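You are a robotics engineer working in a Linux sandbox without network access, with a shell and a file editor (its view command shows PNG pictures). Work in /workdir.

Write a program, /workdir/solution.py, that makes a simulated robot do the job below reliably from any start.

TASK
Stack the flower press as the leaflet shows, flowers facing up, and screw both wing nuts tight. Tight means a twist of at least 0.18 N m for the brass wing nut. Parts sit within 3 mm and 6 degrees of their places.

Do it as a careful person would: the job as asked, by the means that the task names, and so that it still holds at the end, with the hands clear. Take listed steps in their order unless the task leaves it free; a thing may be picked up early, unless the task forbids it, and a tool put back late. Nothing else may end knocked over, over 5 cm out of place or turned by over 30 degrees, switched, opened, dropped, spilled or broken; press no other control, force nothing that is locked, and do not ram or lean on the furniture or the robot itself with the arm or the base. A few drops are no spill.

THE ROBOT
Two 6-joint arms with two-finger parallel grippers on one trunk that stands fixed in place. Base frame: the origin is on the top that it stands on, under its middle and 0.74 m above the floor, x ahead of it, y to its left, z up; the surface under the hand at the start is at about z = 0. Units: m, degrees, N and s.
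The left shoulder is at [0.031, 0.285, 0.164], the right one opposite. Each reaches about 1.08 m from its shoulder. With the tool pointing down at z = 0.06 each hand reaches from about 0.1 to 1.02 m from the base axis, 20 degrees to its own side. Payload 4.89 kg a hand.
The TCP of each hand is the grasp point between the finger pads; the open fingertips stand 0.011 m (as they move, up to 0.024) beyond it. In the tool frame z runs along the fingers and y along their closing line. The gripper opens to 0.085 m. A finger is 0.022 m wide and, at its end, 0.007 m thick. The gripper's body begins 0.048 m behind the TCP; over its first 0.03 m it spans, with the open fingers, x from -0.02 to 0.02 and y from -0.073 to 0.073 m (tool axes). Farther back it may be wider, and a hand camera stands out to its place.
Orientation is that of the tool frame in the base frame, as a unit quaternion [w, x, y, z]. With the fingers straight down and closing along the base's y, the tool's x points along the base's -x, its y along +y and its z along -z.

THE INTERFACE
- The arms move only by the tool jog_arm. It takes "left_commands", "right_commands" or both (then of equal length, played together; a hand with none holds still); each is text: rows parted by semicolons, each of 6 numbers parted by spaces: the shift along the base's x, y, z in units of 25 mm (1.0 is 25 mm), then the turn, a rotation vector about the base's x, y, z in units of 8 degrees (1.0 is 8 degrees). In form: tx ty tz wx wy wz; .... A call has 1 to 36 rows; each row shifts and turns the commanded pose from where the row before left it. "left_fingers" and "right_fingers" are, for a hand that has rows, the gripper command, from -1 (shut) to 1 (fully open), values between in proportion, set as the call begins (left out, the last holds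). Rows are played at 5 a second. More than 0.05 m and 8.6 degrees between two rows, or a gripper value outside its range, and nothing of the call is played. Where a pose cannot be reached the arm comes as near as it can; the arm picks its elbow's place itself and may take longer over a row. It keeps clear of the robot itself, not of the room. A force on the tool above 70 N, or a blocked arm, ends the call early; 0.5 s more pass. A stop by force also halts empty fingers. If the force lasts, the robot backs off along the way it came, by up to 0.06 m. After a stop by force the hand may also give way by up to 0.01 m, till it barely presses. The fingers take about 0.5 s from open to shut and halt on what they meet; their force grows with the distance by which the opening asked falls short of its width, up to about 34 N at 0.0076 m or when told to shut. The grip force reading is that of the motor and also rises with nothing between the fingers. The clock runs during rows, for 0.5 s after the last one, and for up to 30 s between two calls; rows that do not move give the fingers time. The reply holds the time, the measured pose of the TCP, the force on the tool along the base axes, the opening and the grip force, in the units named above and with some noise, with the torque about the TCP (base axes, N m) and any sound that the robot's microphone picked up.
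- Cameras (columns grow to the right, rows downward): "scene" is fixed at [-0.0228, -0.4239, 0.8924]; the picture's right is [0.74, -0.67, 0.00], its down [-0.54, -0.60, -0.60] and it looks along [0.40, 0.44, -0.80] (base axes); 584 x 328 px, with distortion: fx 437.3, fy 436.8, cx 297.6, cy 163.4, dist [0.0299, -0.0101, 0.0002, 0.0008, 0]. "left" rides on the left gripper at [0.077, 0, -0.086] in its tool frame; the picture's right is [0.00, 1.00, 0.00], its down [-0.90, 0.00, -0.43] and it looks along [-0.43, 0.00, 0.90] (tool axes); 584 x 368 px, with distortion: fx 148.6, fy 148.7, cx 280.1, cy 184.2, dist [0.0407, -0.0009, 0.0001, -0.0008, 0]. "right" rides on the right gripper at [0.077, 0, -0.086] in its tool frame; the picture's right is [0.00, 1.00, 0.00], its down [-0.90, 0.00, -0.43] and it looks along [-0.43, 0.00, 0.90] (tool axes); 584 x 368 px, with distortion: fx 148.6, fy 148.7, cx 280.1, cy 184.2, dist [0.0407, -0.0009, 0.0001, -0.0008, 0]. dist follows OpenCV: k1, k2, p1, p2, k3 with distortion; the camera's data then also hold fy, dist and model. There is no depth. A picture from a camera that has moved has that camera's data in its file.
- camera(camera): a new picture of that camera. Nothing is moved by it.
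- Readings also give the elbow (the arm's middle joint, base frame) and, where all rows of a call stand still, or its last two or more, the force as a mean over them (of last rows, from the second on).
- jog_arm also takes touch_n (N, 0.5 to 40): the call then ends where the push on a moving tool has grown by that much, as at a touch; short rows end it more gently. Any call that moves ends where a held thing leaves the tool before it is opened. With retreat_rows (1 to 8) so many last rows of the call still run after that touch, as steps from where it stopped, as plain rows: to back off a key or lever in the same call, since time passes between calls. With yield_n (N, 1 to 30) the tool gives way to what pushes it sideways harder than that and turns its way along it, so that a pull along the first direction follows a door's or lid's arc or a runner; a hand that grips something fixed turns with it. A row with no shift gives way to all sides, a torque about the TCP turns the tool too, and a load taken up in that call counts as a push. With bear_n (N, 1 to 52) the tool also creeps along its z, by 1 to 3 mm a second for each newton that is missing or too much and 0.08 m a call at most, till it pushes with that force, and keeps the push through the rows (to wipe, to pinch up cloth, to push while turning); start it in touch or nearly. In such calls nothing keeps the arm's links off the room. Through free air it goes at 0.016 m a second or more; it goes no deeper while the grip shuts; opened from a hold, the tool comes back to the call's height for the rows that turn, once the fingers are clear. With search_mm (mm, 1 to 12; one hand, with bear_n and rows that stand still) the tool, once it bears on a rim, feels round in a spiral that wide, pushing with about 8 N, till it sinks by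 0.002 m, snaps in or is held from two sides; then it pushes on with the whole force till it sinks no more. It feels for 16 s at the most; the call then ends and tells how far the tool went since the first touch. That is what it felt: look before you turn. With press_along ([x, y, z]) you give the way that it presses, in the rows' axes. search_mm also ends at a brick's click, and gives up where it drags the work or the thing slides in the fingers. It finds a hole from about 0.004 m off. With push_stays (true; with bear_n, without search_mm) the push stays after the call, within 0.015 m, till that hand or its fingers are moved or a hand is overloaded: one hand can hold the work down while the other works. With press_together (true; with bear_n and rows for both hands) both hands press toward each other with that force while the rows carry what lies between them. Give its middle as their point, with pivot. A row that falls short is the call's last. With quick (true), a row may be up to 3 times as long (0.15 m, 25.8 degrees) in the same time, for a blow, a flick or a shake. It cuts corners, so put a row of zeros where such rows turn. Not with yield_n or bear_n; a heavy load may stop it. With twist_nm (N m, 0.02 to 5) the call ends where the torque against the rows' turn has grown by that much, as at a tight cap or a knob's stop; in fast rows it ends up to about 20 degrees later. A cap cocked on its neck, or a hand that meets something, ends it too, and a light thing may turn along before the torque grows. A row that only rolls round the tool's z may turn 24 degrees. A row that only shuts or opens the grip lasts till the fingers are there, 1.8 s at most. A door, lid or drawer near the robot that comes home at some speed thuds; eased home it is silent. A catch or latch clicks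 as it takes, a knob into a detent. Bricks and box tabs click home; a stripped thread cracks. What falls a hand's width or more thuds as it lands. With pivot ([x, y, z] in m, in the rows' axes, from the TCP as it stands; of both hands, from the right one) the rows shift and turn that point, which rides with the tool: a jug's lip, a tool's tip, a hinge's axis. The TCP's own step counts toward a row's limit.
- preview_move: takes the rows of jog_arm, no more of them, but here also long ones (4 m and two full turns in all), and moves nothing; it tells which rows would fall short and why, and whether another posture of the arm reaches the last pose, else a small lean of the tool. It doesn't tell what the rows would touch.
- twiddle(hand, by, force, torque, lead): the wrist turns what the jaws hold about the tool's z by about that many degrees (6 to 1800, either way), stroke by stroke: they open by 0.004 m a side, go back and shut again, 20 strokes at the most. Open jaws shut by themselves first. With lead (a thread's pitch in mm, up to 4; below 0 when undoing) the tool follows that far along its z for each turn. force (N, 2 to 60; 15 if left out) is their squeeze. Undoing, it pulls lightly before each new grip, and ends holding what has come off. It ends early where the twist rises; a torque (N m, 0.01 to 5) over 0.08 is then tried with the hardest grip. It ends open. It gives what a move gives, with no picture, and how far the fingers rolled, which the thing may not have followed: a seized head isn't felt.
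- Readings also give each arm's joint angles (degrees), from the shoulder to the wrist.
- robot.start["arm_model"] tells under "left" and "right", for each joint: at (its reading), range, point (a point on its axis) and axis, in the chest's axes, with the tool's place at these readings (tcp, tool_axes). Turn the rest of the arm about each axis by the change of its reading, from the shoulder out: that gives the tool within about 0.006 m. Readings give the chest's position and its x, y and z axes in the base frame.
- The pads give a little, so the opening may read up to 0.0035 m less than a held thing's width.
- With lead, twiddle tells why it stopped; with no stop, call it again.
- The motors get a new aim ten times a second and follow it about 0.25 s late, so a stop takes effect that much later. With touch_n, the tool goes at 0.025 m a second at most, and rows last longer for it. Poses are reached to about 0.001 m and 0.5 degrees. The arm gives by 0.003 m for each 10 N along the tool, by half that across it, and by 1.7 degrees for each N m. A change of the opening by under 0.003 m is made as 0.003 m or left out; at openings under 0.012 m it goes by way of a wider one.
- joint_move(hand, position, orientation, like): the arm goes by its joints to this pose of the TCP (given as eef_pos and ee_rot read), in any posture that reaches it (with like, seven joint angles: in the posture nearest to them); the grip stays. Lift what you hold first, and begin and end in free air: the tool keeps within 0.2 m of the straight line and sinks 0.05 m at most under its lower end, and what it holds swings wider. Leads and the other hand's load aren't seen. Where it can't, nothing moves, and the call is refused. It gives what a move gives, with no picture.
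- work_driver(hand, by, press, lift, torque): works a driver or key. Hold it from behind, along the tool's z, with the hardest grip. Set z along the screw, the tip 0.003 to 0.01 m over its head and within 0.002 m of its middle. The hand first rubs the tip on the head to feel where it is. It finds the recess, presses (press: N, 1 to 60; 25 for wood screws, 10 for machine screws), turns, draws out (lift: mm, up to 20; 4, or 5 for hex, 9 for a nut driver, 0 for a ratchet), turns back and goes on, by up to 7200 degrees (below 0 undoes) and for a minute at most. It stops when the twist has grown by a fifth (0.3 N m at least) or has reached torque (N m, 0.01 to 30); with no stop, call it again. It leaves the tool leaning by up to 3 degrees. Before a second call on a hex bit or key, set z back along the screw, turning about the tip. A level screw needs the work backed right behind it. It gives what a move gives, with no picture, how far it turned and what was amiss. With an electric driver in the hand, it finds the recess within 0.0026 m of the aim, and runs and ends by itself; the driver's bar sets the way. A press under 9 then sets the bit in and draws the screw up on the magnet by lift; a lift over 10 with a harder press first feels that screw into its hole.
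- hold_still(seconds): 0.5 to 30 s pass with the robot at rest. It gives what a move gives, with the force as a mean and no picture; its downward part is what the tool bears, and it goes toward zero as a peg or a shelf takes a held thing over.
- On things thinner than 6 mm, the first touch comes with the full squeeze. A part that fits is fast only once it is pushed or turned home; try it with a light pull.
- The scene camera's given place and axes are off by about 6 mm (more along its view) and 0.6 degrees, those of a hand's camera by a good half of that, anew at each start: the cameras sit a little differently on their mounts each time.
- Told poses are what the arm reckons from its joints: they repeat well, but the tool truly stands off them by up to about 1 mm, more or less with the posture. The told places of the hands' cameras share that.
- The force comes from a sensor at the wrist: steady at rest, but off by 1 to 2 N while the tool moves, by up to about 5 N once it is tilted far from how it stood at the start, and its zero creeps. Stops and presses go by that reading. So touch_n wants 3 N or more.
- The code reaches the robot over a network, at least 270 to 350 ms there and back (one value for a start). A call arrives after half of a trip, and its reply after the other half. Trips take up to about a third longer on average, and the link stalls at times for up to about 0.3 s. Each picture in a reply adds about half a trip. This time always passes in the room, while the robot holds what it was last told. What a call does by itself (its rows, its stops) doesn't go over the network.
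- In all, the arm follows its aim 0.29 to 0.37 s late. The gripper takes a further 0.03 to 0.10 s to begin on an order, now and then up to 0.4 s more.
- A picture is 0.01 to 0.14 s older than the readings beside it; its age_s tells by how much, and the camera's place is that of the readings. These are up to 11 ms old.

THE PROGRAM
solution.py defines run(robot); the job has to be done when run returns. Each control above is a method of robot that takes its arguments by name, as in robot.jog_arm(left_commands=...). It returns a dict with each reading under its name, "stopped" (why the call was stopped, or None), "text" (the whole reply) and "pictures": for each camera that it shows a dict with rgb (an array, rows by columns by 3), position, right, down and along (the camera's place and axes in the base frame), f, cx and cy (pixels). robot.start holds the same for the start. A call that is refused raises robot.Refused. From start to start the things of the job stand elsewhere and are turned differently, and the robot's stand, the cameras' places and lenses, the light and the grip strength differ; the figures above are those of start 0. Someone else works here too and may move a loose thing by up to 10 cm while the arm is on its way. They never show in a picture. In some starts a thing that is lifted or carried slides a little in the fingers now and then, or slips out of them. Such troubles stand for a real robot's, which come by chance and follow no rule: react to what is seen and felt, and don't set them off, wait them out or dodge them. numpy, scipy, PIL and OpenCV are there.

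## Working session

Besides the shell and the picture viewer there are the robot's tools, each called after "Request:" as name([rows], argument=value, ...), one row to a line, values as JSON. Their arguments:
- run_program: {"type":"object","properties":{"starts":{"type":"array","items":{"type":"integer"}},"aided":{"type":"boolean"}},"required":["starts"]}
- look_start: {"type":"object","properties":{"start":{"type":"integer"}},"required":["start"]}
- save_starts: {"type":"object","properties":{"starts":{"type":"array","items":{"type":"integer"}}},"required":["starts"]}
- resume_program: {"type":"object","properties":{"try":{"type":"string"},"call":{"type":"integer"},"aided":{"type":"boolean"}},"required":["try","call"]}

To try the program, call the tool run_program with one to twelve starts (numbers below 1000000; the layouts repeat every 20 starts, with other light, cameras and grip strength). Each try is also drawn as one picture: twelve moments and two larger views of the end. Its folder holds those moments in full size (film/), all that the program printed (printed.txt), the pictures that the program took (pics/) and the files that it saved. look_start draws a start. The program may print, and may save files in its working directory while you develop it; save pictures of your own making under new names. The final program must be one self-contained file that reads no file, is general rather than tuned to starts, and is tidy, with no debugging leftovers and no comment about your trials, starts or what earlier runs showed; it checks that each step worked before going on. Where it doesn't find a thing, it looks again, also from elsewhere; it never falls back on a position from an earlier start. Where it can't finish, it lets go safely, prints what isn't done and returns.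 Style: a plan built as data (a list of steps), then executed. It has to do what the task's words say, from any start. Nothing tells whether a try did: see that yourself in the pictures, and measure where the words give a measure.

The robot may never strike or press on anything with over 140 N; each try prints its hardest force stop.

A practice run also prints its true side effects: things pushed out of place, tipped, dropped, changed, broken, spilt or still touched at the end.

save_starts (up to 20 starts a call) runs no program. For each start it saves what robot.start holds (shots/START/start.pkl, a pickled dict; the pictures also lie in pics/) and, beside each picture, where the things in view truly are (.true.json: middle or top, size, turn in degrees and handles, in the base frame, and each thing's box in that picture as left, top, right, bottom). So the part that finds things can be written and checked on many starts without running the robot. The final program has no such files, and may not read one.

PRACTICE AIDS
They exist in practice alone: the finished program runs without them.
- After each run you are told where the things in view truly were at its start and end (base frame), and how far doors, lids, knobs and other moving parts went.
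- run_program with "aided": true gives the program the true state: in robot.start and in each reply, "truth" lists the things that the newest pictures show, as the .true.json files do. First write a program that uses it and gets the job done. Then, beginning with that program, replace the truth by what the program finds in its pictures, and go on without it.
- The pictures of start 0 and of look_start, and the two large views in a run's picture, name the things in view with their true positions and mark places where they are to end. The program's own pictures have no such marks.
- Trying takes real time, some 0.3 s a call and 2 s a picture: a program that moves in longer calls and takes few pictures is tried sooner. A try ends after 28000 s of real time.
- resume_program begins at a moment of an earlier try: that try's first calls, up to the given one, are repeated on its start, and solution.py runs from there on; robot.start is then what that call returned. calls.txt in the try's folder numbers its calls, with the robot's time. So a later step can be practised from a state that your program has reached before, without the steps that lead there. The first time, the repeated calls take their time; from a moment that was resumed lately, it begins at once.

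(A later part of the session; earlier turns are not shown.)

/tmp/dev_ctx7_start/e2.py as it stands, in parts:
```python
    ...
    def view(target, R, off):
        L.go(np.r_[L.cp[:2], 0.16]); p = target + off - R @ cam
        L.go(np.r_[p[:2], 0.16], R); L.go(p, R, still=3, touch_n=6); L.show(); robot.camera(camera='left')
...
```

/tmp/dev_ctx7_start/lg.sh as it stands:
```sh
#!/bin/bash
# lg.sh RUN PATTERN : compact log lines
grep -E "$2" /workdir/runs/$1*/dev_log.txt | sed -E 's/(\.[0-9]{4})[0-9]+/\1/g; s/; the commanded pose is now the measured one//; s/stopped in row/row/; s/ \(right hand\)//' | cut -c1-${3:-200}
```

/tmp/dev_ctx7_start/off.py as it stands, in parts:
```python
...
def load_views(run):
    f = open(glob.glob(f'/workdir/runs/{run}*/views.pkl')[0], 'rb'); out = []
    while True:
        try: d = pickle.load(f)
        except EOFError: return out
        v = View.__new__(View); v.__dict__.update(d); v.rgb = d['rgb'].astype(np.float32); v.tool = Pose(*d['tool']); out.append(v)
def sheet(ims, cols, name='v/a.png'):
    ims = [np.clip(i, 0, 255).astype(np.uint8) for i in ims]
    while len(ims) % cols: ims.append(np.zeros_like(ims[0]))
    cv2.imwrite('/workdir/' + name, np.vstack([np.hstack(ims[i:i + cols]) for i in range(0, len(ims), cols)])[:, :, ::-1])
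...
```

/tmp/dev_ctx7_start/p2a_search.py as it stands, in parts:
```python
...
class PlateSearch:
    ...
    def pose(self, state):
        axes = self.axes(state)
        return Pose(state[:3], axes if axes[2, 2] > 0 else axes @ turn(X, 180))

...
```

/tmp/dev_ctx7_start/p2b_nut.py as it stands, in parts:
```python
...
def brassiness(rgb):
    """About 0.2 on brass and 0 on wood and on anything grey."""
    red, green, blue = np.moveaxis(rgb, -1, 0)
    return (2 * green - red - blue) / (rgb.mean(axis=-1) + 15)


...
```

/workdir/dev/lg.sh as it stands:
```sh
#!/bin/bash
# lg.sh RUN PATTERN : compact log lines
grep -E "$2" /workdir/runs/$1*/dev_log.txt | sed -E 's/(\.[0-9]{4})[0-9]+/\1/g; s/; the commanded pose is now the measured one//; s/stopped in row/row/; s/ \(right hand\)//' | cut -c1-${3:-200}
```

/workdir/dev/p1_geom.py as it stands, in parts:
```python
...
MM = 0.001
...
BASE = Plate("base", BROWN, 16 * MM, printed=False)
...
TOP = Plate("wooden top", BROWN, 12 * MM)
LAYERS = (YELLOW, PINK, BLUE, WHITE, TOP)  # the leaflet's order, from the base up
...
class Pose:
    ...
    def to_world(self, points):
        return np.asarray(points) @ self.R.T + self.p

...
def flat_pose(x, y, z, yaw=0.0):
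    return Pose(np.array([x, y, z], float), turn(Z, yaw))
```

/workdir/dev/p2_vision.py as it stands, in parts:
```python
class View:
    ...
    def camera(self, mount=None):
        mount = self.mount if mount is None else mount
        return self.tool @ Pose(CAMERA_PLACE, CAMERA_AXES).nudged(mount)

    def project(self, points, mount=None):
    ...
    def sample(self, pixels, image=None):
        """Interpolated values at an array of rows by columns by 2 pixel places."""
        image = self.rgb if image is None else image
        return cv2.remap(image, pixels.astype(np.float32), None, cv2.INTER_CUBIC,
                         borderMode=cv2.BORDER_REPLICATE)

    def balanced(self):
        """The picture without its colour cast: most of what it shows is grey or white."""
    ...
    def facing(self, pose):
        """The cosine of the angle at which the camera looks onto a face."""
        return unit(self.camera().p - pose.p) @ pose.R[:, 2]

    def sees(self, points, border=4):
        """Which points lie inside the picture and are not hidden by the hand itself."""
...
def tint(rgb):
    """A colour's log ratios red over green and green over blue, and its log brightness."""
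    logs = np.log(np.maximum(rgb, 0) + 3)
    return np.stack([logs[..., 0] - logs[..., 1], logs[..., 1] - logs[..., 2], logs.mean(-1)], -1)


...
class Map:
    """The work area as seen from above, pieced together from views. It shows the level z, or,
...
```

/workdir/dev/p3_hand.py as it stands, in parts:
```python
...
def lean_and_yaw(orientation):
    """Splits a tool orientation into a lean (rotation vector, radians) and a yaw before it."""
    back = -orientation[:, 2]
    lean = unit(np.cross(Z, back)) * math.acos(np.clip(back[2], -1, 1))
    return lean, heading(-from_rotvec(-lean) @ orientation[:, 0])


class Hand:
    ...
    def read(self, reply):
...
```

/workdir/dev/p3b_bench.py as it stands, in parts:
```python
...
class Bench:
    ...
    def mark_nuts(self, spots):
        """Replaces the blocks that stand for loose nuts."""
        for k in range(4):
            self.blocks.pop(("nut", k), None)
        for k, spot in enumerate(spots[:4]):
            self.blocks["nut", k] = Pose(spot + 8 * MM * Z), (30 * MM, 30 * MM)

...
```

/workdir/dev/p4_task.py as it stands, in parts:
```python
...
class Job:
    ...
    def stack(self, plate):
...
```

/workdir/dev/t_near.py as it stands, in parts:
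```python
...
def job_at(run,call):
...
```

```bash
cd /workdir && dev/lg.sh 020_start108 'STEP|TROUBLE|DROP|lies on|face wood|held|down|settled|searched|took|print' 200 | awk '/wooden top/{f=1} f' | head -80
```

```text
#13    face wooden top [169.88 137.16 100.31] True
#13       print 0
#13    face wooden top [211.56 178.09 136.39] False
#13 STEP calibrate the hand's camera 20.4
#35 STEP measure the bolts and the leaflet 61.1
#48 STEP stack the yellow pad 95.6
#55       print 0.2488
#68    took 0.052 0.052 False [-0.5317 -0.0921 0.6215] [-0.4000 0.3000 -0.4000]
#72 DROP yellow pad 0.788 (((0.249 0.039 0.052) -93 66)) [0.2651 0.0898 0.0270]
#72 TROUBLE stack the yellow pad test drop
#75 STEP stack the yellow pad 139.7
#103       print 0.2927
#115    took 0.008 0.0079 False [-0.0947 -0.1580 -0.3910] [-1.50 0.7000 0.7000]
#117 laid row 8: the force on the tool changed by as much as was asked; the commanded pose now lies on the row's line, as far along as the tool got [-0.0231 0.0760 -0.1056] 0.0079 [0.2000 0.7000 1.10]
#125       print 0.239
#138    took 0.052 0.052 False [-0.7475 -0.3851 -0.8785] [-0.8000 -0.1000 -0.3000]
#141 held [-0.5052 0.1136 -2.53] [-1.02 -0.5459 0.0737] 0.9583 0.052
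#145 settled [-0.0512 0.6363 5.50] [0.2431 0.0810 -0.1305]
#146 down True [-0.2512 0.5363 -0.0010] [-0.5000 -0.3000 0.9000] [0.0100 -0.0500 -0.0100]
#151 lies on [0.1746 0.5486 -0.0101] 89.67 1
#151       print 0.2537
#151 STEP stack the pink pad 286.8
#158       print 0.2537
#171    took 0.052 0.052 False [0.1143 -0.7407 -0.7785] [-0.2000 -0.2000 0.5000]
#175 DROP pink pad 0.7671 (((0.309 0.145 0.028) -89 31)) [0.2651 0.0898 0.0270]
#175 TROUBLE stack the pink pad test drop
#178 STEP stack the pink pad 327.8
#206       print 0.3268
#213    took 0.0516 0.0517 True [-0.0459 -0.8640 0.6489] [2.10 1.30 6.70]
#215 laid row 7: the force on the tool changed by as much as was asked; the commanded pose now lies on the row's line, as far along as the tool got [-1.47 0.4951 -1.35] 0.0517 [0.2000 0.1000 0.6000]
#223       print 0.2585
#233    took 0.052 0.052 False [-0.1362 0.1766 -0.3785] [0.3000 0.1000 -0.9000]
#236 held [-0.2576 -0.0286 -2.35] [-1.97 -0.3655 -0.1310] 0.875 0.052
#240 settled [0.4490 -0.0216 5.40] [-0.2431 0.0811 0.0316]
#241 down True [0.6490 0.2784 -0.0000] [0.3000 -0.1000 0.7000] [0.1000 0.0300 -0.0200]
#246 lies on [0.5111 0.3627 -0.0455] 90.22 1
#246       print 0.2927
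#246 STEP stack the blue pad 467.4
#253       print 0.2293
#263    took 0.052 0.052 False [0.3999 -0.1354 -0.2785] [-0.1000 0.1000 0.1000]
#267 DROP blue pad 0.6367 (((0.301 0.009 0.036) -95 61)) [0.2651 0.0898 0.0270]
#267 TROUBLE stack the blue pad test drop
#270 STEP stack the blue pad 503.8
#298       print 0.2537
#313    took 0.008 0.0079 False [0.5370 0.1617 0.2771] [0.2000 0.5000 -0.3000]
#316 laid row 8: the force on the tool changed by as much as was asked; the commanded pose now lies on the row's line, as far along as the tool got [1.64 1.48 0.1944] 0.0079 [-0.3000 1.60 -0.5000]
#324       print 0.2537
#330    took 0.052 0.052 False [0.0982 0.5339 -0.0785] [-0.6000 -0.4000 -0.5000]
#333 held [-0.0579 0.0606 -2.39] [-0.9291 -0.7200 -0.2484] 0.9583 0.052
#337 settled [0.4490 0.2359 5.10] [0.2432 0.2431 -0.1305]
#338 down True [0.3490 0.2359 0.1000] [-0.4000 0.2000 1.00] [-0.0500 -0.0800 0.0200]
#343 lies on [0.5008 0.1083 -0.0239] 89.94 0.975
#343       print 0.2585
#343 STEP stack the white pad 651.3
#350       print 0
#363    took 0.052 0.052 False [0.1846 0.5936 0.5215] [0.3000 0.3000 -0.7000]
#366 held [0.1839 0.0823 -1.79] [-0.6263 -0.4000 0.0352] 1 0.052
#370 settled [-0.1511 -1.24 4.70] [0.0809 -0.4052 0.3558]
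#371 down True [-0.2511 -0.8411 -0.0026] [0.3000 0.2000 0.5000] [-0.0200 0.0500 0.0200]
#376 lies on [0.1178 -0.6319 0.0028] 90.35 1
#376       print 0
#376 STEP stack the wooden top 701.4
#383       print 0.3512
#383    face wooden top [125.82 98.47 68.81] True
#396    took 0.052 0.052 False [-0.7736 0.2466 0.0215] [-0.7000 0.3000 -0.2000]
#400 DROP wooden top 0.7981 (((0.34 0.092 0.025) -91 164)) [0.2651 0.0898 0.0270]
#400 TROUBLE stack the wooden top test drop
#403 STEP stack the wooden top 741.8
#413       print 0.0146
#413    face wooden top [155.29 122.00 85.73] False
#421    took 0.0529 0.052 True [-0.0940 -0.8045 0.5124] [0.9000 -0.6000 7.60]
#423 laid row 6: the force on the tool changed by as much as was asked; the commanded pose now lies on the row's line, as far along as the tool got [-0.8593 0.4845 -0.2217] 0.052 [0.0000 0.5000 -0.700
#431       print 0.0780
#431    face wooden top [128.48 99.20 67.27] False
#434       print 0.1024
#434    face wooden top [147.17 113.53 76.39] True
#447    took 0.052 0.052 False [0.6021 -0.0326 0.0215] [-0.6000 0.3000 0.4000]
#450 held [-0.0766 0.0066 -1.42] [-1.44 0.3504 -0.2901] 0.9583 0.052
#454 settled [0.6493 0.0419 4.90] [0.0810 0.0810 -0.3733]
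#455 down True [0.5493 0.1419 -0.1009] [-0.5000 0.5000 1.00] [-0.0800 -0.0400 0.0200]
```

```bash
cd /workdir && dev/lg.sh 020_start103 'STEP|TROUBLE|DROP|sight|put back|felt|took|laid|nudged|close' 260 | head -60
```

```text
#0 STEP make room 0
#3 STEP find the parts 6.8
#13 STEP calibrate the hand's camera 20.4
#35 STEP measure the bolts and the leaflet 60.3
#48 STEP stack the yellow pad 94
#55 sight yellow pad P([0.2201 -0.1400 0.0286] yaw 90.0 tilt 0.5) 1
#58 close P([0.2201 -0.1400 0.0288] yaw 90.0 tilt 0.5) 1
#60    felt False [0.9153 -0.0394 -0.0785]
#65    took 0.052 0.0521 False [0.0153 0.5605 -0.3785] [0.6000 -0.3000 0.1000]
#69 DROP yellow pad 0.7357 (((0.206 0.028 0.019) -90 170)) [0.2649 0.0902 0.0270]
#69 TROUBLE stack the yellow pad test drop
#72 STEP stack the yellow pad 133.4
#79 sight yellow pad P([0.2136 -0.1592 0.0531] yaw 92.0 tilt 19.0) 0.2484
#82 sight+ yellow pad () (((0.206 0.028 0.019) -90 170))
#97 sight yellow pad P([0.2051 0.0283 0.0229] yaw 90.4 tilt 10.0) 0.9831
#100 sight+ yellow pad ((1.385 P([0.2051 0.0284 0.0229] yaw 90.4 tilt 10.6))) (((0.206 0.028 0.019) -90 170))
#101 put back 0.052 0.062 P([-0.0600 0.0000 0.0151] yaw 180.0 tilt 180.0) ([0.0045 -0.1846 0.0000] 90.41) [0.2028 -0.0317 0.0376] True to ([-0.0000 -0.0000 0.0000] 90.08) P([0.2201 -0.1399 0.0290] yaw 90.1 tilt 0.0)
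#108    felt True [0.0122 -0.1551 2.05]
#110    took 0.052 0.0524 True [0.2052 0.2891 1.16] [-3.00 -1.70 7.90]
#112 laid row 8: the force on the tool changed by as much as was asked; the commanded pose now lies on the row's line, as far along as the tool got [0.9252 0.6165 -1.24] 0.0524 [0.0000 0.4000 0.4000]
#120 sight yellow pad P([0.2221 -0.1390 0.0290] yaw 89.0 tilt 0.3) 1
#123 sight+ yellow pad ((1.458 P([0.2221 -0.1390 0.0289] yaw 89.0 tilt 0.1))) (((0.222 -0.139 0.025) -91 180))
#126 close P([0.2221 -0.1390 0.0289] yaw 89.0 tilt 0.2) 1
#131    felt False [-0.3490 0.1666 -0.5785]
#136    took 0.052 0.0521 False [0.4563 0.4521 -0.5785] [0.7000 -0.2000 0.3000]
#150 TROUBLE stack the yellow pad the part slipped out of the fingers
#153 STEP stack the yellow pad 307.4
#160 sight yellow pad P([0.2306 -0.1466 0.0265] yaw 88.8 tilt 0.2) 0.1118
#163 sight+ yellow pad () (((0.301 0.066 0.026) -90 27))
#178 sight yellow pad P([0.3019 0.0656 0.0296] yaw 90.2 tilt 26.5) 0.98
#181 sight+ yellow pad ((1.422 P([0.3021 0.0656 0.0295] yaw 90.1 tilt 26.5))) (((0.301 0.066 0.026) -90 27))
#184 put back 0.008 0.03 P([-0.0708 -0.0040 0.0616] yaw 180.0 tilt 90.0) ([0.3953 -0.8070 0.0000] 99.13) [0.2734 -0.0221 0.0449] True to ([-0.3790 0.6671 0.0000] -82.58) P([0.2125 -0.1399 0.0461] yaw -89.9 tilt 50.0)
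#191    felt True [0.4053 0.2111 -4.67]
#191 TROUBLE stack the yellow pad the fingers met something on their way down
#194 STEP stack the yellow pad 396.7
#201 sight yellow pad P([0.3019 0.0657 0.0296] yaw 90.2 tilt 26.7) 0.9867
#204 sight+ yellow pad ((1.393 P([0.3021 0.0656 0.0295] yaw 90.1 tilt 26.7))) (((0.301 0.066 0.026) -90 27))
#207 put back 0.008 0.03 P([0.0708 0.0040 0.0616] yaw 0.0 tilt 90.0) ([0.3948 -0.8046 0.0000] -80.96) [0.2734 -0.0221 0.0449] True to ([-0.3790 0.6671 0.0000] 97.42) P([0.2125 -0.1399 0.0461] yaw -89.9 tilt 50.0)
#215    felt True [-0.6553 0.0052 -4.82]
#215 TROUBLE stack the yellow pad the fingers met something on their way down
#218 STEP stack the yellow pad 444
#225 sight yellow pad P([0.3020 0.0656 0.0297] yaw 90.2 tilt 26.3) 0.9933
#228 sight+ yellow pad ((1.419 P([0.3021 0.0655 0.0296] yaw 90.1 tilt 26.5))) (((0.301 0.066 0.026) -90 27))
#231 put back 0.008 0.037 P([-0.0700 -0.0040 0.0582] yaw -180.0 tilt 90.0) ([0.3713 -0.5585 0.0000] 96.13) [0.2797 -0.0202 0.0465] True to ([-0.3790 0.6671 0.0000] -82.58) P([0.2125 -0.1399 0.0461] yaw -89.9 tilt 50.0)
#234    felt True [0.4476 -0.2689 -3.08]
#234 TROUBLE stack the yellow pad the fingers met something on their way down
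#237 STEP stack the yellow pad 481.6
#244 sight yellow pad P([0.3021 0.0657 0.0298] yaw 90.2 tilt 26.5) 0.9934
#247 sight+ yellow pad ((1.413 P([0.3022 0.0657 0.0300] yaw 90.1 tilt 26.3))) (((0.301 0.066 0.026) -90 27))
#250 put back 0.008 0.037 P([0.0700 0.0040 0.0576] yaw 0.0 tilt 90.0) ([0.3701 -0.5624 0.0000] -83.78) [0.2799 -0.0199 0.0466] True to ([-0.3790 0.6671 0.0000] 97.42) P([0.2125 -0.1399 0.0461] yaw -89.9 tilt 50.0)
#258    felt True [-0.5077 -0.1831 -3.56]
#258 TROUBLE stack the yellow pad the fingers met something on their way down
#261 STEP stack the yellow pad 527.6
#268 sight yellow pad P([0.3019 0.0657 0.0298] yaw 90.1 tilt 26.6) 0.9735
#271 sight+ yellow pad ((1.396 P([0.3022 0.0656 0.0296] yaw 90.1 tilt 26.8))) (((0.301 0.066 0.026) -90 27))
#275 nudged P([0.3005 -0.0404 0.0437] yaw -179.9 tilt 180.0) [-0.0012 1.0000 0.0000] [0.1095 27.50 -0.2000] [0.9000 -2.60 0.1000]
#282 sight yellow pad P([0.3053 0.0974 0.0247] yaw 90.3 tilt 46.1) 0.3735
#285 sight+ yellow pad ((1.395 P([0.3115 0.0979 0.0273] yaw 90.1 tilt 20.2))) (((0.31 0.098 0.024) -90 21))
#289 nudged P([0.3099 0.2039 0.0422] yaw 0.1 tilt 180.0) [0.0018 -1.0000 0.0000] [-0.2145 -30.00 -0.1000] [0.9000 0.1000 -0.1000]
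#296 sight yellow pad P([0.3179 0.0648 0.0239] yaw 90.6 tilt 11.7) 0.9154
```

```bash
cd /workdir && dev/lg.sh 020_start108 'STEP|TROUBLE|DROP|lies on|face wood|sight|took|print|handover|handback|rolled' 200 | awk '/#400 DROP/{f=1} f' | head -70; dev/lg.sh 020_start109 'STEP|TROUBLE|DROP|lies on|face wood|sight|took|print|handover|handback|rolled' 200 | awk '/#394 DROP/{f=1} f' | head -30;  dev/lg.sh 020_start109 'brass' 900 | head -3
```

```text
#400 DROP wooden top 0.7981 (((0.34 0.092 0.025) -91 164)) [0.2651 0.0898 0.0270]
#400 TROUBLE stack the wooden top test drop
#403 STEP stack the wooden top 741.8
#410 sight wooden top P([0.3657 0.0912 0.0374] yaw 89.3 tilt 14.6) 0.3515
#413 sight+ wooden top ((1.414 P([0.3390 0.0917 0.0302] yaw 88.5 tilt 15.5))) (((0.34 0.092 0.025) -91 164))
#413       print 0.0146
#413    face wooden top [155.29 122.00 85.73] False
#421    took 0.0529 0.052 True [-0.0940 -0.8045 0.5124] [0.9000 -0.6000 7.60]
#423 laid row 6: the force on the tool changed by as much as was asked; the commanded pose now lies on the row's line, as far along as the tool got [-0.8593 0.4845 -0.2217] 0.052 [0.0000 0.5000 -0.700
#431 sight wooden top P([0.3767 0.0893 0.0329] yaw 90.0 tilt 0.6) 0.9938
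#431       print 0.0780
#431    face wooden top [128.48 99.20 67.27] False
#434 sight+ wooden top ((1.411 P([0.3767 0.0893 0.0327] yaw 90.0 tilt 0.1))) (((0.377 0.09 0.027) -90 180))
#434       print 0.1024
#434    face wooden top [147.17 113.53 76.39] True
#447    took 0.052 0.052 False [0.6021 -0.0326 0.0215] [-0.6000 0.3000 0.4000]
#460 lies on [0.5877 -0.1393 -0.0007] 89.61 0.9412
#460       print 0.0585
#460    face wooden top [135.86 106.11 71.79] False
#460 TROUBLE stack the wooden top the wooden top does not lie flat on the stack
#463 STEP stack the wooden top 848.1
#467 lies on [0.6129 -0.3558 -0.0022] 89.65 0.9853
#467       print 0.0634
#467    face wooden top [143.00 112.10 76.62] False
#473 sight wooden top P([0.2657 0.0896 0.0707] yaw 89.5 tilt 0.1) 0.8521
#473       print 0.0634
#473    face wooden top [132.20 102.74 69.50] False
#476 sight+ wooden top ((1.228 P([0.2657 0.0897 0.0707] yaw 89.6 tilt 0.5))) (((0.266 0.09 0.065) -90 180))
#476       print 0.1268
#476    face wooden top [125.86 96.05 62.04] True
#489    took 0.052 0.052 False [0.5540 0.0072 -0.0785] [-0.2000 0.4000 0.8000]
#503 lies on [0.0148 0.5129 -0.0025] 89.71 0.9853
#503       print 0.0682
#503    face wooden top [124.09 96.28 65.07] False
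#503 TROUBLE stack the wooden top the wooden top does not lie flat on the stack
#506 STEP stack the wooden top 914
#510 lies on [0.1253 0.1784 -0.0038] 89.68 0.9412
#510       print 0.0878
#510    face wooden top [140.09 109.81 74.45] False
#516 sight wooden top P([0.2654 0.0902 0.0705] yaw 89.7 tilt 0.3) 0.8322
#519 sight+ wooden top ((1.26 P([0.2653 0.0905 0.0706] yaw 89.5 tilt 0.3))) (((0.265 0.09 0.065) -90 180))
#519       print 0.1415
#519    face wooden top [132.93 101.47 65.29] True
#530    took 0.052 0.052 False [0.1788 0.4538 -0.3785] [0.6000 1.00 2.50]
#544 lies on [-0.5360 -0.0279 -0.0011] 90.09 0.8824
#544       print 0.0682
#544    face wooden top [137.15 106.84 72.58] False
#544 TROUBLE stack the wooden top the wooden top does not lie flat on the stack
#547 STEP stack the wooden top 979.6
#551 lies on [-0.4504 1.21 -0.0047] 90.11 0.9118
#551       print 0.0780
#551    face wooden top [124.52 96.85 65.30] False
#557 sight wooden top P([0.2643 0.0901 0.0705] yaw 90.1 tilt 0.1) 0.8562
#557       print 0.0780
#557    face wooden top [125.69 98.23 66.06] False
#560 sight+ wooden top ((1.274 P([0.2643 0.0901 0.0711] yaw 90.0 tilt 0.3))) (((0.264 0.091 0.065) -90 180))
#560       print 0
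#560    face wooden top [136.56 106.80 72.83] False
#570    took 0.052 0.052 False [-0.0405 -0.0211 0.0215] [-0.7000 0.3000 0.7000]
#575 handover 0.052 [-1.70 1.50 0.0000] [0.5000 0.1000 -0.7000] 112.4
#579 rolled [-1.05 0.6400 -0.3924] [-0.3740 0.5046 -0.8654] 0.9535
#582 handback 0.052 [-0.5000 0.0000 -1.20] [0.7000 -1.00 -0.5000] -67.7
#597 lies on [0.3668 0.0016 -0.0052] 89.71 0.9706
#597       print 0.3024
#597    face wooden top [115.80 89.78 61.85] True
#597 STEP screw the first wing nut tight 1072
#633    took 0.0346 0.0344 True [-0.9791 0.5720 0.5608] [-0.7000 -0.6000 5.50]
#636 set down row 6: the force on the tool changed by as much as was asked; the commanded pose now lies on the row's line, as far along as the tool got [0.1128 -0.7004 0.4677] 0.034 [0.5000 2.40 -1.80
#659    took 0.015 0.0151 False [0.1656 0.0409 0.2652] [-0.7000 0.0000 0.3000]
#763 STEP screw the second wing nut tight 1380
#394 DROP wooden top 0.5801 (((0.355 0.09 0.027) -90 180)) [0.2651 0.0902 0.0270]
#394 TROUBLE stack the wooden top test drop
#397 STEP stack the wooden top 748.2
#404 sight wooden top P([0.3663 0.0871 0.0456] yaw 90.3 tilt 3.7) 0.2335
#407 sight+ wooden top ((1.406 P([0.3557 0.0905 0.0331] yaw 89.9 tilt 0.1))) (((0.355 0.09 0.027) -90 180))
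#407       print 0.239
#407    face wooden top [182.06 141.17 95.86] True
#420    took 0.052 0.052 False [-0.0157 -0.2997 -0.0785] [0.2000 0.5000 -0.1000]
#433 lies on [0.7986 0.2373 -0.0030] 89.78 0.9412
#433       print 0.0682
#433    face wooden top [133.52 104.45 71.50] False
#433 TROUBLE stack the wooden top the wooden top does not lie flat on the stack
#436 STEP stack the wooden top 814.4
#440 lies on [0.7850 0.4047 -0.0048] 89.86 0.9559
#440       print 0.0829
#440    face wooden top [152.42 117.00 77.16] False
#446 sight wooden top P([0.2661 0.0910 0.0713] yaw 89.8 tilt 0.9) 0.8936
#446       print 0.0585
#446    face wooden top [146.93 113.25 74.29] False
#449 sight+ wooden top ((1.263 P([0.2660 0.0909 0.0708] yaw 89.8 tilt 0.5))) (((0.266 0.091 0.065) -90 180))
#449       print 0
#449    face wooden top [160.51 124.45 83.25] False
#462    took 0.052 0.052 False [-0.1879 -0.2673 -0.4785] [0.2000 0.3000 0.5000]
#467 handover 0.052 [0.4000 -3.30 1.60] [2.10 -1.50 0.2000] 112.6
#471 rolled [-0.7828 -0.5038 2.83] [-0.4330 0.3460 0.2345] 0.9643
#474 handback 0.052 [0.8000 -3.70 0.9000] [2.60 -1.40 1.30] -67.2
#488 lies on [0.1271 0.1536 -0.0059] 89.53 0.9559
#488       print 0.3756
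#488    face wooden top [138.80 105.99 70.75] True
#488 STEP screw the first wing nut tight 913.8
#504 brass ([0.1760 -0.2280 0.0180] [0.1740 -0.0540 0.0180] [0.2160 0.3640 0.0280] [0.2220 -0.1840 0.0280] [0.2340 -0.0960 0.0280] [0.2920 0.2740 0.0280] [0.2980 -0.1840 0.0280] [0.3660 0.1340 0.0280] [0.4380 0.0230 0.0180] [0.4660 0.2660 0.0180] [0.5260 -0.0590 0.0488] [0.5260 0.0840 0.0489] [0.5440 -0.4080 0.0839]) ([0.1740 -0.0540 0.0180] [0.1760 -0.2280 0.0180] [0.2160 0.3640 0.0280] [0.2220 -0.1840 0.0280] [0.2340 -0.0960 0.0280] [0.2920 0.2740 0.0280] [0.2980 -0.1840 0.0280] [0.3660 0.1340 0.0280] [0.4380 0.0230 0.0180] [0.4660 0.2660 0.0180])
#551 brass ([0.1740 -0.1600 0.0180] [0.2080 -0.0960 0.0280] [0.2140 0.3640 0.0280] [0.2220 -0.1840 0.0280] [0.2320 -0.0960 0.0280] [0.2580 -0.2480 0.0180] [0.2960 -0.1860 0.0280] [0.3640 0.1340 0.0280] [0.4380 0.0240 0.0180] [0.4660 0.2680 0.0180] [0.5260 -0.0620 0.0488] [0.5260 0.0840 0.0489] [0.5440 -0.4040 0.0840]) ([0.1740 -0.1600 0.0180] [0.2080 -0.0960 0.0280] [0.2140 0.3640 0.0280] [0.2220 -0.1840 0.0280] [0.2320 -0.0960 0.0280] [0.2580 -0.2480 0.0180] [0.2960 -0.1860 0.0280] [0.3640 0.1340 0.0280] [0.4380 0.0240 0.0180] [0.4660 0.2680 0.0180])
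#598 brass ([0.2260 -0.0960 0.0280] [0.2120 -0.2480 0.0180] [0.2140 0.3640 0.0280] [0.2220 -0.1840 0.0280] [0.2540 -0.2480 0.0180] [0.2960 -0.1840 0.0280] [0.2920 -0.0960 0.0280] [0.3640 0.1320 0.0280] [0.4380 0.0240 0.0180] [0.4680 0.2680 0.0180] [0.5260 -0.0600 0.0488] [0.5260 0.0840 0.0489] [0.5440 -0.4100 0.0840]) ([0.2120 -0.2480 0.0180] [0.2140 0.3640 0.0280] [0.2220 -0.1840 0.0280] [0.2260 -0.0960 0.0280] [0.2540 -0.2480 0.0180] [0.2920 -0.0960 0.0280] [0.2960 -0.1840 0.0280] [0.3640 0.1320 0.0280] [0.4380 0.0240 0.0180] [0.4680 0.2680 0.0180])
```

```bash
cd /workdir && cat dev/off.py dev/t_near.py dev/sub.py
```

```text
import pickle, glob, time, sys
for _f in sorted(glob.glob('/workdir/dev/p[0-9]*.py')): exec(compile(open(_f).read(), _f, 'exec'))
np.set_printoptions(precision=2, suppress=True, linewidth=200)
def log(*a): print(*a)
def load_views(run):
    f = open(glob.glob(f'/workdir/runs/{run}*/views.pkl')[0], 'rb'); out = []
    while True:
        try: d = pickle.load(f)
        except EOFError: return out
        v = View.__new__(View); v.__dict__.update(d); v.rgb = d['rgb'].astype(np.float32); v.tool = Pose(*d['tool']); out.append(v)
def sheet(ims, cols, name='v/a.png'):
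    ims = [np.clip(i, 0, 255).astype(np.uint8) for i in ims]
    while len(ims) % cols: ims.append(np.zeros_like(ims[0]))
    cv2.imwrite('/workdir/' + name, np.vstack([np.hstack(ims[i:i + cols]) for i in range(0, len(ims), cols)])[:, :, ::-1])
def crop(v, point, h=40, k=4, polys=(), text=''):
    c = v.project(np.array(point)).round().astype(int); c = np.clip(c, 0, v.size - 1)
    im = cv2.copyMakeBorder(v.rgb, h, h, h, h, 0)[c[1]:c[1] + 2 * h, c[0]:c[0] + 2 * h]
    im = np.clip(cv2.resize(im, None, fx=k, fy=k, interpolation=cv2.INTER_CUBIC), 0, 255).astype(np.uint8)
    for p in polys: cv2.polylines(im, [cv2.convexHull((((v.project(p) - c + h) + .5) * k - .5).astype(np.float32)).round().astype(np.int32)], True, (0, 255, 255), 1)
    cv2.putText(im, text or str(getattr(v, 'call', '')), (3, 14), 0, 0.5, (255, 0, 0), 1)
    return im
def views004(s, side, tag):
    M = pickle.load(open('/workdir/dev/mounts.pkl', 'rb')); out = []
    for d in pickle.load(open(f'/workdir/runs/004_start{s}/log.pkl', 'rb')):
        if d['side'] == side and d['tag'] == tag:
            v = View(d['pic'], d['p'], d['w'], M[s, side]); v.truth = d['truth']; out.append(v)
    return out
def nutcrop(v, pose, h=40, k=3, text=''):
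    return crop(v, pose.to_world(NUT_MIDDLE), h, k, [pose.to_world(b) for b in NUT_BODIES], text)
def nutinfo(p):
    return 'c %s axis head %.0f tilt %.1f roll %.1f spanhead %.0f low %.1f' % (p.to_world(9.4*MM*Z)*1000, heading(p.R[:,2]), p.tilt, math.degrees(math.asin(p.R[2,0])), p.yaw, p.to_world(NUT_POINTS)[:,2].min()*1000)
def load_job(run, step, nth=0):
    class R0: start=pickle.load(open('/workdir/shots/0/start.pkl','rb'))
    def _bench(d):
        b = Bench.__new__(Bench); b.__dict__.update(d); return b
    r=[l.rstrip('\n').split('\t') for l in open(glob.glob(f'/workdir/runs/{run}*/states.txt')[0]) if step in l.split('\t')[1]][nth]
    j=Job(R0); j.hand.mount[:]=eval(r[2]); j.__dict__.update(eval(r[3],globals(),{'_bench':_bench}))
    if 'stack_top' in j.__dict__ and j.__dict__['stack_top']>0.07: j.stacked=[BASE,*LAYERS]
    return j
exec(open('/workdir/dev/off.py').read())
import re
LOG=[]
def log(*a): LOG.append(a)
PL={p.name:p for p in LAYERS}
def job_at(run,call):
    rows=[l.rstrip('\n').split('\t') for l in open(glob.glob(f'/workdir/runs/{run}*/states.txt')[0])]
    r=[r for r in rows if int(r[0])<=call][-1]
    def _bench(d):
        b = Bench.__new__(Bench); b.__dict__.update(d); return b
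    class R0: start=pickle.load(open('/workdir/shots/0/start.pkl','rb'))
    j=Job(R0); j.hand.mount[:]=eval(r[2]); j.__dict__.update(eval(r[3],globals(),{'_bench':_bench}))
    if 'press' in j.bench.blocks:
        b=j.bench.blocks.pop('press'); j.bench.blocks[j.stacked[-1]]=b
    if 'cleats' in j.bench.blocks:
        del j.bench.blocks['cleats']
        for side in (-1,1): j.bench.blocks['cleats',side]=j.places[BASE] @ Pose(side * (PLATE_WIDTH + CLEAT_DEPTH) / 2 * Y),(PLATE_LENGTH, CLEAT_DEPTH)
    j.hand.can_reach=lambda *a: True
    return j
def cases(run):
    V=load_views(run); seen=set()
    for l in open(glob.glob(f'/workdir/runs/{run}*/dev_log.txt')[0]):
        m=re.match(r'#(\d+) sight\+ (\w+ \w+) .*\(\(\((\S+) (\S+) (\S+)\) (\S+) (\S+)\)\)',l)
        if m:
            call=int(m[1]); t=np.array([float(m[k]) for k in range(3,8)])
            vs=[v for v in V if v.call<=call][-3:]
            key=tuple(t)
            if np.linalg.norm(vs[1].tool.p[:2]-t[:2])<0.07 and (key not in seen or len(sys.argv)>2):
                seen.add(key); yield call,PL[m[2]],t,vs
if __name__=='__main__' and sys.argv[0].endswith('t_near.py'):
  for s in sys.argv[1].split(','):
    run=s if '_' in s else f'019_start{s}'
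    for call,plate,t,vs in cases(run):
        j=job_at(run,call); j.bench.blocks.pop(plate,None)
        guess=flat_pose(*vs[1].tool.p[:2],0.04 if vs[1].tool.p[2]<0.137 else vs[1].tool.p[2]-0.075,lean_and_yaw(vs[1].tool.R)[1])
        t0=time.time(); LOG.clear()
        fits=[f for c in dict.fromkeys((plate.tint,BROWN)) for f in PlateSearch(vs,plate,c,j.bench).near(guess)]
        tilt=min(t[4],180-t[4])
        if fits:
            sc,p=max(fits,key=lambda f:f[0]); c=p.to_world(-plate.thickness/2*Z)
            e=np.linalg.norm(c-t[:3])*1000
            print(s,call,plate.name,t[3:],'err %.1f dtilt %.1f dyaw %.1f score %.2f n %d'%(e,p.tilt-tilt,wrap(p.yaw-t[3],180),sc,len(fits)),shows(plate,max(vs,key=lambda v:v.facing(p)),p),'%.1fs'%(time.time()-t0),'BAD' if e>2.5 or abs(p.tilt-tilt)>3 else '')
        else: print(s,call,plate.name,t[3:],'NONE off %.0f'%(1000*np.linalg.norm(guess.p[:2]-t[:2])),[(round(float(a[4]),2),round(float(a[5]),2)) for a in LOG if a[0]=='   near'])
def sub(f, pairs):
    f='/workdir/dev/'+f
    s=open(f).read()
    for a,b in pairs:
        if isinstance(a,tuple):
            assert s.count(a[0])==1,(f,a,s.count(a[0]))
            i=s.index(a[0]); k=s.index(a[1],i) if a[1] else len(s); s=s[:i]+b+s[k:]
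        else:
            assert s.count(a)==1,(f,a,s.count(a)); s=s.replace(a,b)
    open(f,'w').write(s)
```

```bash
cd /workdir && cat > /tmp/a.py <<'E'
exec(open('/workdir/dev/off.py').read())
ims=[]
def rect(v,pose,k=2.5):
    xs=np.arange(-100,100,1/k)*MM; ys=np.arange(-36,36,1/k)*MM
    pts=pose.to_world(np.stack([*np.meshgrid(xs,ys),np.zeros((len(ys),len(xs)))],-1))
    im=np.clip(v.sample(v.project(pts),v.balanced()),0,255); im[~v.sees(pts)]*=0.6
    im=im.astype(np.uint8).copy(); cv2.putText(im,str(v.call),(3,14),0,.5,(255,0,0),1); return im
V=load_views('020_start108')
for v in V:
    if v.call in (379,380,381,382,383,428,429,430,431,432,433,434): 
        ims.append(rect(v,flat_pose(0.3767 if v.call>400 else 0.37,0.0893,0.033,90)))
    if v.call in (460,476,519,597): ims.append(rect(v,flat_pose(0.2655,0.09,0.071,89.7)))
V=load_views('020_start109')
for v in V:
    if 398<v.call<=407: ims.append(rect(v,flat_pose(0.3557,0.0905,0.033,90)))
sheet(ims,3)
E
python3 /tmp/a.py
```

```text
(no output)
```

View /workdir/v/a.png

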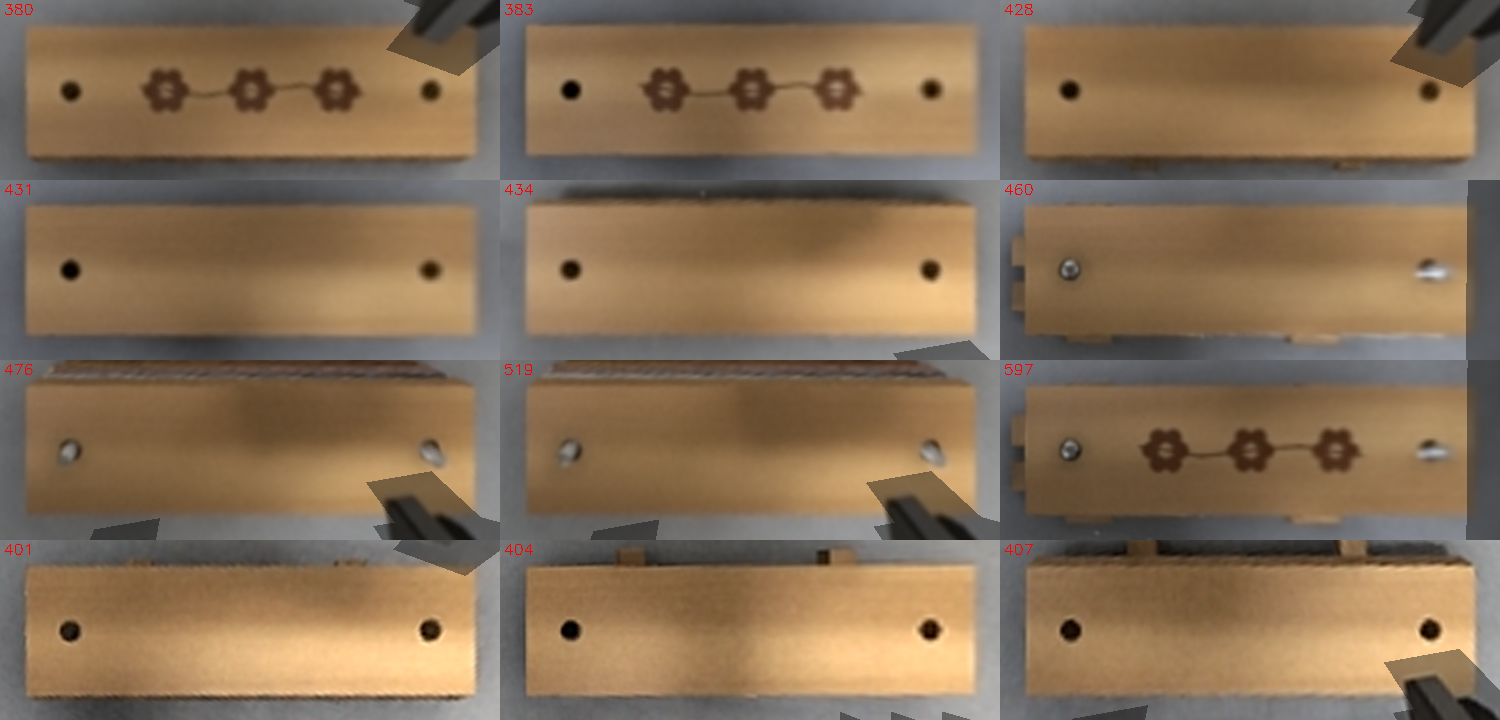

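```bash
cd /workdir && cat > dev/t_print.py <<'E'
exec(open('/workdir/dev/off.py').read())
import collections
def log(*a): pass
def measure(view,pose,lag):
    spots = [[[x, y, 0] for x in np.linspace(-44, 44, 45)] for y in (-9,-5, 0, 5,9)]
    points = pose.to_world(np.array(spots) * MM)
    colours, seen = view.sample(view.project(points), view.balanced()), view.sees(points)
    t=tint(colours); d=np.abs(t[:,lag:]-t[:,:-lag])/[0.1,0.15,0.25]; s=seen[:,lag:]&seen[:,:-lag]
    if s.sum()<50: return None
    d=d[s].max(axis=1)
    return np.mean(d>1), np.percentile(d,85)
res=collections.defaultdict(list)
for run in sorted(glob.glob('/workdir/runs/020_*'))+sorted(glob.glob('/workdir/runs/016_*'))+sorted(glob.glob('/workdir/runs/014_*')):
    run=run.split('/')[-1]
    for v in load_views(run):
        if not v.truth or not any(k in v.by for k in ('look_from',)): continue
        if v.call<14: continue
        pl=[(p,t) for p in (BASE,*LAYERS) for t in v.truth if (('top' if p is TOP else p.name.split()[0]) in t['name'])]
        for p,t in pl:
            if p is BASE or 3<t['tilt']<177: continue
            c=np.array(t['centre'])
            if any(q is not p and np.linalg.norm(np.array(u['centre'])[:2]-c[:2])<0.07 and u['centre'][2]>c[2] for q,u in pl): continue
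            if any('nut' in u['name'] and abs(u['centre'][0]-c[0])<0.04 and abs(u['centre'][1]-c[1])<0.06 for u in v.truth): continue
            if c[2]>0.07: continue
            pose=flat_pose(*c[:2],c[2]+p.thickness/2,t['yaw'])
            if v.facing(pose)<0.75: continue
            dist=np.linalg.norm(v.camera().p-pose.p)
            ms=[measure(v,pose,l) for l in (2,3,4)]
            if None in ms: continue
            res[p.name,t['tilt']>90,dist>0.27].append((*np.ravel(ms),run,v.call))
pickle.dump(dict(res),open('/tmp/print.pkl','wb'))
for k,r in sorted(res.items()):
    a=np.array([x[:6] for x in r],float)
    print(k,len(r)); 
    for q in (0,2,50,98,100): print('    ',q,np.percentile(a,q,axis=0))
E
time python3 dev/t_print.py
```

```text
('blue pad', False, np.False_) 489
     0 [0.2  1.21 0.27 1.71 0.33 2.07]
     2 [0.22 1.46 0.3  1.84 0.35 2.29]
     50 [0.3  2.06 0.36 2.56 0.42 3.34]
     98 [0.35 2.67 0.41 3.55 0.46 4.56]
     100 [0.37 2.85 0.42 5.14 0.47 5.55]
('blue pad', False, np.True_) 101
     0 [0.15 0.99 0.23 1.36 0.3  1.62]
     2 [0.16 1.06 0.24 1.44 0.31 1.77]
     50 [0.25 1.45 0.32 1.95 0.39 2.49]
     98 [0.34 2.15 0.41 2.67 0.44 3.39]
     100 [0.34 2.29 0.42 2.98 0.45 3.78]
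('blue pad', True, np.False_) 4
     0 [0.   0.26 0.   0.26 0.   0.28]
     2 [0.   0.26 0.   0.26 0.   0.28]
     50 [0.   0.29 0.   0.3  0.   0.31]
     98 [0.   0.37 0.   0.39 0.   0.44]
     100 [0.   0.37 0.   0.4  0.   0.45]
('pink pad', False, np.False_) 166
     0 [0.27 1.81 0.33 2.39 0.38 2.9 ]
     2 [0.28 1.88 0.35 2.6  0.39 3.01]
     50 [0.34 2.63 0.4  3.37 0.45 4.04]
     98 [0.38 3.5  0.43 4.66 0.49 5.63]
     100 [0.39 3.71 0.43 4.87 0.5  5.79]
('pink pad', False, np.True_) 36
     0 [0.28 1.61 0.35 2.17 0.4  2.47]
     2 [0.28 1.63 0.35 2.2  0.42 2.55]
     50 [0.31 1.94 0.39 2.6  0.45 3.06]
     98 [0.35 2.45 0.43 3.2  0.47 4.  ]
     100 [0.35 2.52 0.43 3.26 0.47 4.09]
('white pad', False, np.False_) 475
     0 [0.   0.04 0.   0.05 0.   0.05]
     2 [0.   0.06 0.   0.06 0.   0.06]
     50 [0.   0.12 0.   0.14 0.   0.16]
     98 [0.   0.23 0.   0.25 0.   0.27]
     100 [0.01 0.27 0.01 0.29 0.02 0.34]
('white pad', False, np.True_) 62
     0 [0.   0.05 0.   0.05 0.   0.06]
     2 [0.   0.05 0.   0.06 0.   0.06]
     50 [0.  0.1 0.  0.1 0.  0.1]
     98 [0.   0.18 0.   0.17 0.   0.18]
     100 [0.   0.18 0.   0.19 0.   0.2 ]
('white pad', True, np.False_) 6
     0 [0.   0.1  0.   0.1  0.   0.11]
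     2 [0.   0.1  0.   0.1  0.   0.11]
     50 [0.   0.15 0.   0.16 0.   0.18]
     98 [0.   0.2  0.   0.23 0.   0.27]
     100 [0.   0.2  0.   0.24 0.   0.27]
('white pad', True, np.True_) 3
     0 [0.   0.09 0.   0.09 0.   0.09]
     2 [0.   0.09 0.   0.09 0.   0.09]
     50 [0.   0.1  0.   0.09 0.   0.1 ]
     98 [0.   0.11 0.   0.12 0.   0.14]
     100 [0.   0.11 0.   0.12 0.   0.14]
('wooden top', False, np.False_) 1578
     0 [0.07 0.34 0.09 0.37 0.11 0.48]
     2 [0.2  1.38 0.28 1.9  0.32 2.08]
     50 [0.27 1.95 0.35 2.53 0.38 2.71]
     98 [0.37 2.52 0.44 3.13 0.5  3.32]
     100 [0.43 2.89 0.51 3.29 0.64 3.56]
('wooden top', False, np.True_) 304
     0 [0.12 0.89 0.21 1.26 0.26 1.47]
     2 [0.16 1.02 0.24 1.36 0.28 1.61]
     50 [0.26 1.72 0.32 2.26 0.37 2.48]
     98 [0.31 2.37 0.4  2.87 0.42 3.03]
     100 [0.33 2.47 0.41 2.94 0.45 3.23]
('wooden top', True, np.False_) 40
     0 [0.   0.14 0.   0.15 0.   0.17]
     2 [0.   0.14 0.   0.15 0.   0.17]
     50 [0.   0.17 0.   0.21 0.   0.26]
     98 [0.   0.31 0.   0.37 0.   0.42]
     100 [0.   0.34 0.   0.39 0.   0.46]
('yellow pad', False, np.False_) 204
     0 [0.22 1.41 0.28 1.96 0.33 2.56]
     2 [0.23 1.49 0.29 2.1  0.34 2.64]
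     50 [0.27 1.89 0.34 2.65 0.4  3.23]
     98 [0.31 2.49 0.37 3.47 0.43 4.1 ]
     100 [0.33 2.58 0.4  3.62 0.45 4.24]
('yellow pad', False, np.True_) 2
     0 [0.28 1.7  0.33 2.37 0.4  2.96]
     2 [0.28 1.7  0.33 2.37 0.41 2.96]
     50 [0.28 1.71 0.34 2.52 0.41 3.  ]
     98 [0.28 1.73 0.35 2.66 0.42 3.05]
     100 [0.28 1.73 0.35 2.67 0.42 3.05]
('yellow pad', True, np.False_) 7
     0 [0.   0.19 0.   0.22 0.   0.26]
     2 [0.   0.2  0.   0.22 0.   0.26]
     50 [0.   0.3  0.   0.32 0.   0.36]
     98 [0.   0.42 0.   0.46 0.   0.55]
     100 [0.   0.43 0.   0.48 0.   0.58]
('yellow pad', True, np.True_) 2
     0 [0.   0.13 0.   0.13 0.   0.13]
     2 [0.   0.13 0.   0.13 0.   0.13]
     50 [0.   0.13 0.   0.13 0.   0.13]
     98 [0.   0.13 0.   0.13 0.   0.14]
     100 [0.   0.13 0.   0.13 0.   0.14]
real	3m41.218s
user	3m17.396s
sys	0m23.338s
```

```bash
cd /workdir && cat > /tmp/b.py <<'E'
exec(open('/workdir/dev/t_near.py').read())
V=load_views('020_start109'); j=job_at('020_start109',504)
vs=[v for v in V if v.call<=504][-3:]
j.bench.mark_nuts([])
m=Map(vs,7*MM,j.bench)
b=cv2.blur(brassiness(m.rgb)*m.seen,(3,3))
up=lambda i: cv2.resize(i[::-1,::-1],None,fx=2,fy=2,interpolation=cv2.INTER_NEAREST)
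sheet([up(m.rgb),up(np.dstack([b]*3)*1200)],1,'v/b.png')
E
python3 /tmp/b.py
```

```text
(no output)
```

View /workdir/v/b.png

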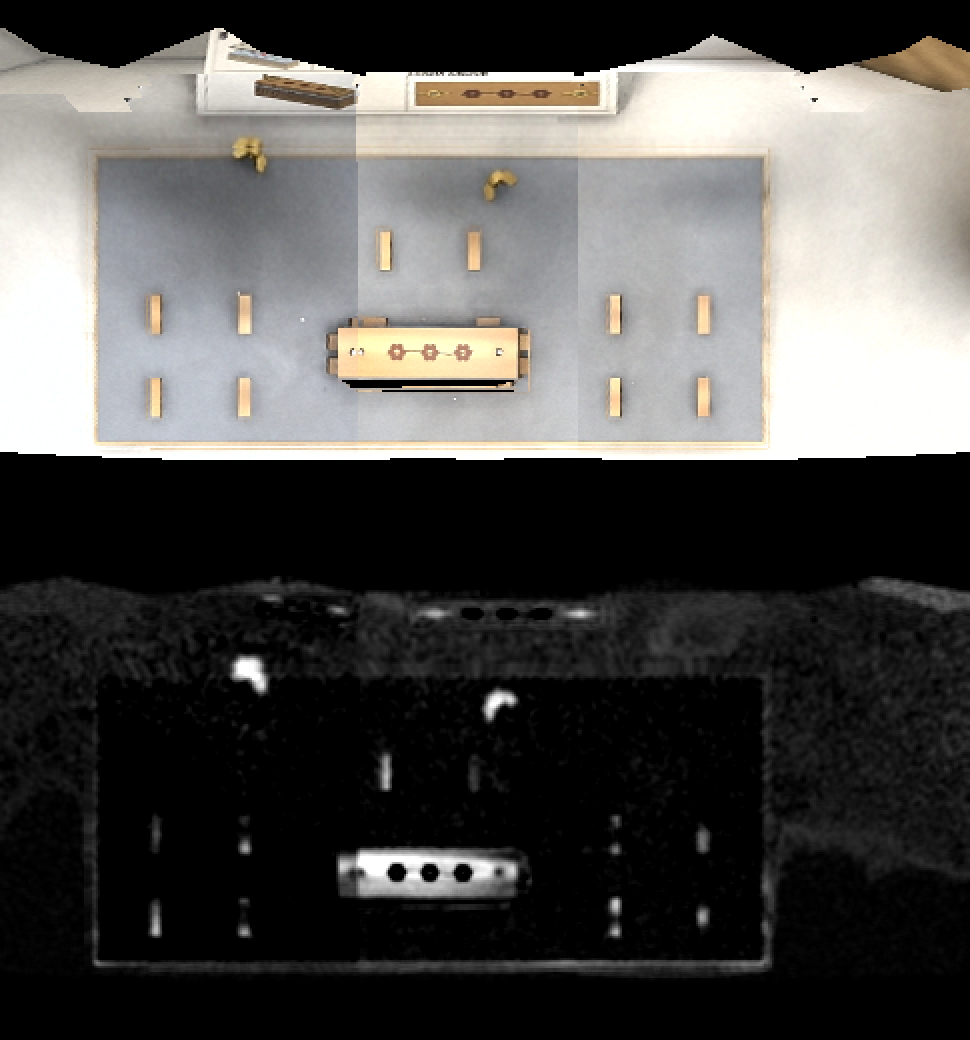

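```bash
cd /workdir && grep -nE '^ *(529|530|531|532|533|534)\b' runs/020_start109/calls.txt | cut -c1-900; dev/lg.sh 020_start109 '^#53[0-4] ' 500; ls runs/020_start109 | head -20
```

```text
529:529 989.9 s jog_arm
530:530 991.3 s jog_arm
531:531 991.6 s camera
532:532 993.2 s jog_arm
533:533 994.6 s jog_arm
534:534 995.9 s jog_arm
#531 nut None 0 (((0.462 0.268 0.018) -113 90) ((0.434 0.021 0.018) -59 90))
#532 TROUBLE screw the first wing nut tight the hand cannot reach its aim
calls.txt
dev_log.txt
film
film.png
pics
printed.txt
solution.py
states.txt
views.pkl
```

```bash
cd /workdir && cat > /tmp/b.py <<'E'
exec(open('/workdir/dev/t_near.py').read())
V=load_views('020_start109')
for v in V:
    if 504<v.call<545: print(v.call,v.tool.p*1000,lean_and_yaw(v.tool.R),v.by)
E
python3 /tmp/b.py; sed -n 520,536p runs/020_start109/calls.txt; head -5 runs/020_start109/calls.txt
```

```text
507 [174.2 -53.9 110.3] (array([-0.01, -0.  ,  0.  ]), 69.70155870161302) look_from<sight_nut
510 [174.2 -53.9 110.1] (array([ 0., -0.,  0.]), 0.040382906569992515) look_from<sight_nut
513 [174.2 -53.9 110.5] (array([ 0., -0.,  0.]), -69.94490866717676) look_from<sight_nut
516 [ 176.2 -227.3  110.1] (array([-0.  , -0.01,  0.  ]), 70.00396653302425) look_from<sight_nut
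519 [ 176.5 -228.2  110.2] (array([ 0.  , -0.01,  0.  ]), 0.2596320449963472) look_from<sight_nut
522 [ 175.8 -228.3  110. ] (array([ 0., -0.,  0.]), -70.11595832218121) look_from<sight_nut
525 [215.9 362.9 110.2] (array([ 0.,  0., -0.]), 69.74368189384786) look_from<sight_nut
528 [215.8 363.8 110.2] (array([-0.,  0.,  0.]), 11.254724528695423) look_from<sight_nut
531 [215.8 363.8 110.2] (array([-0.,  0.,  0.]), 11.254724528695423) look_from<sight_nut
539 [264.9  99.1 114.5] (array([ 0., -0.,  0.]), 89.77319089144771) look_from<view_of_bolt
542 [265.  -61.7 115.1] (array([ 0., -0.,  0.]), -89.76257063475035) look_from<view_of_bolt
520 975.6 s jog_arm
521 977.0 s jog_arm
522 977.3 s camera
523 982.3 s jog_arm
524 983.7 s jog_arm
525 984.0 s camera
526 986.8 s jog_arm
527 988.2 s jog_arm
528 988.5 s camera
529 989.9 s jog_arm
530 991.3 s jog_arm
531 991.6 s camera
532 993.2 s jog_arm
533 994.6 s jog_arm
534 995.9 s jog_arm
535 997.3 s jog_arm
536 998.7 s jog_arm
1 1.3 s jog_arm
2 4.9 s jog_arm
3 8.1 s jog_arm
4 9.6 s jog_arm
5 11.6 s jog_arm
```

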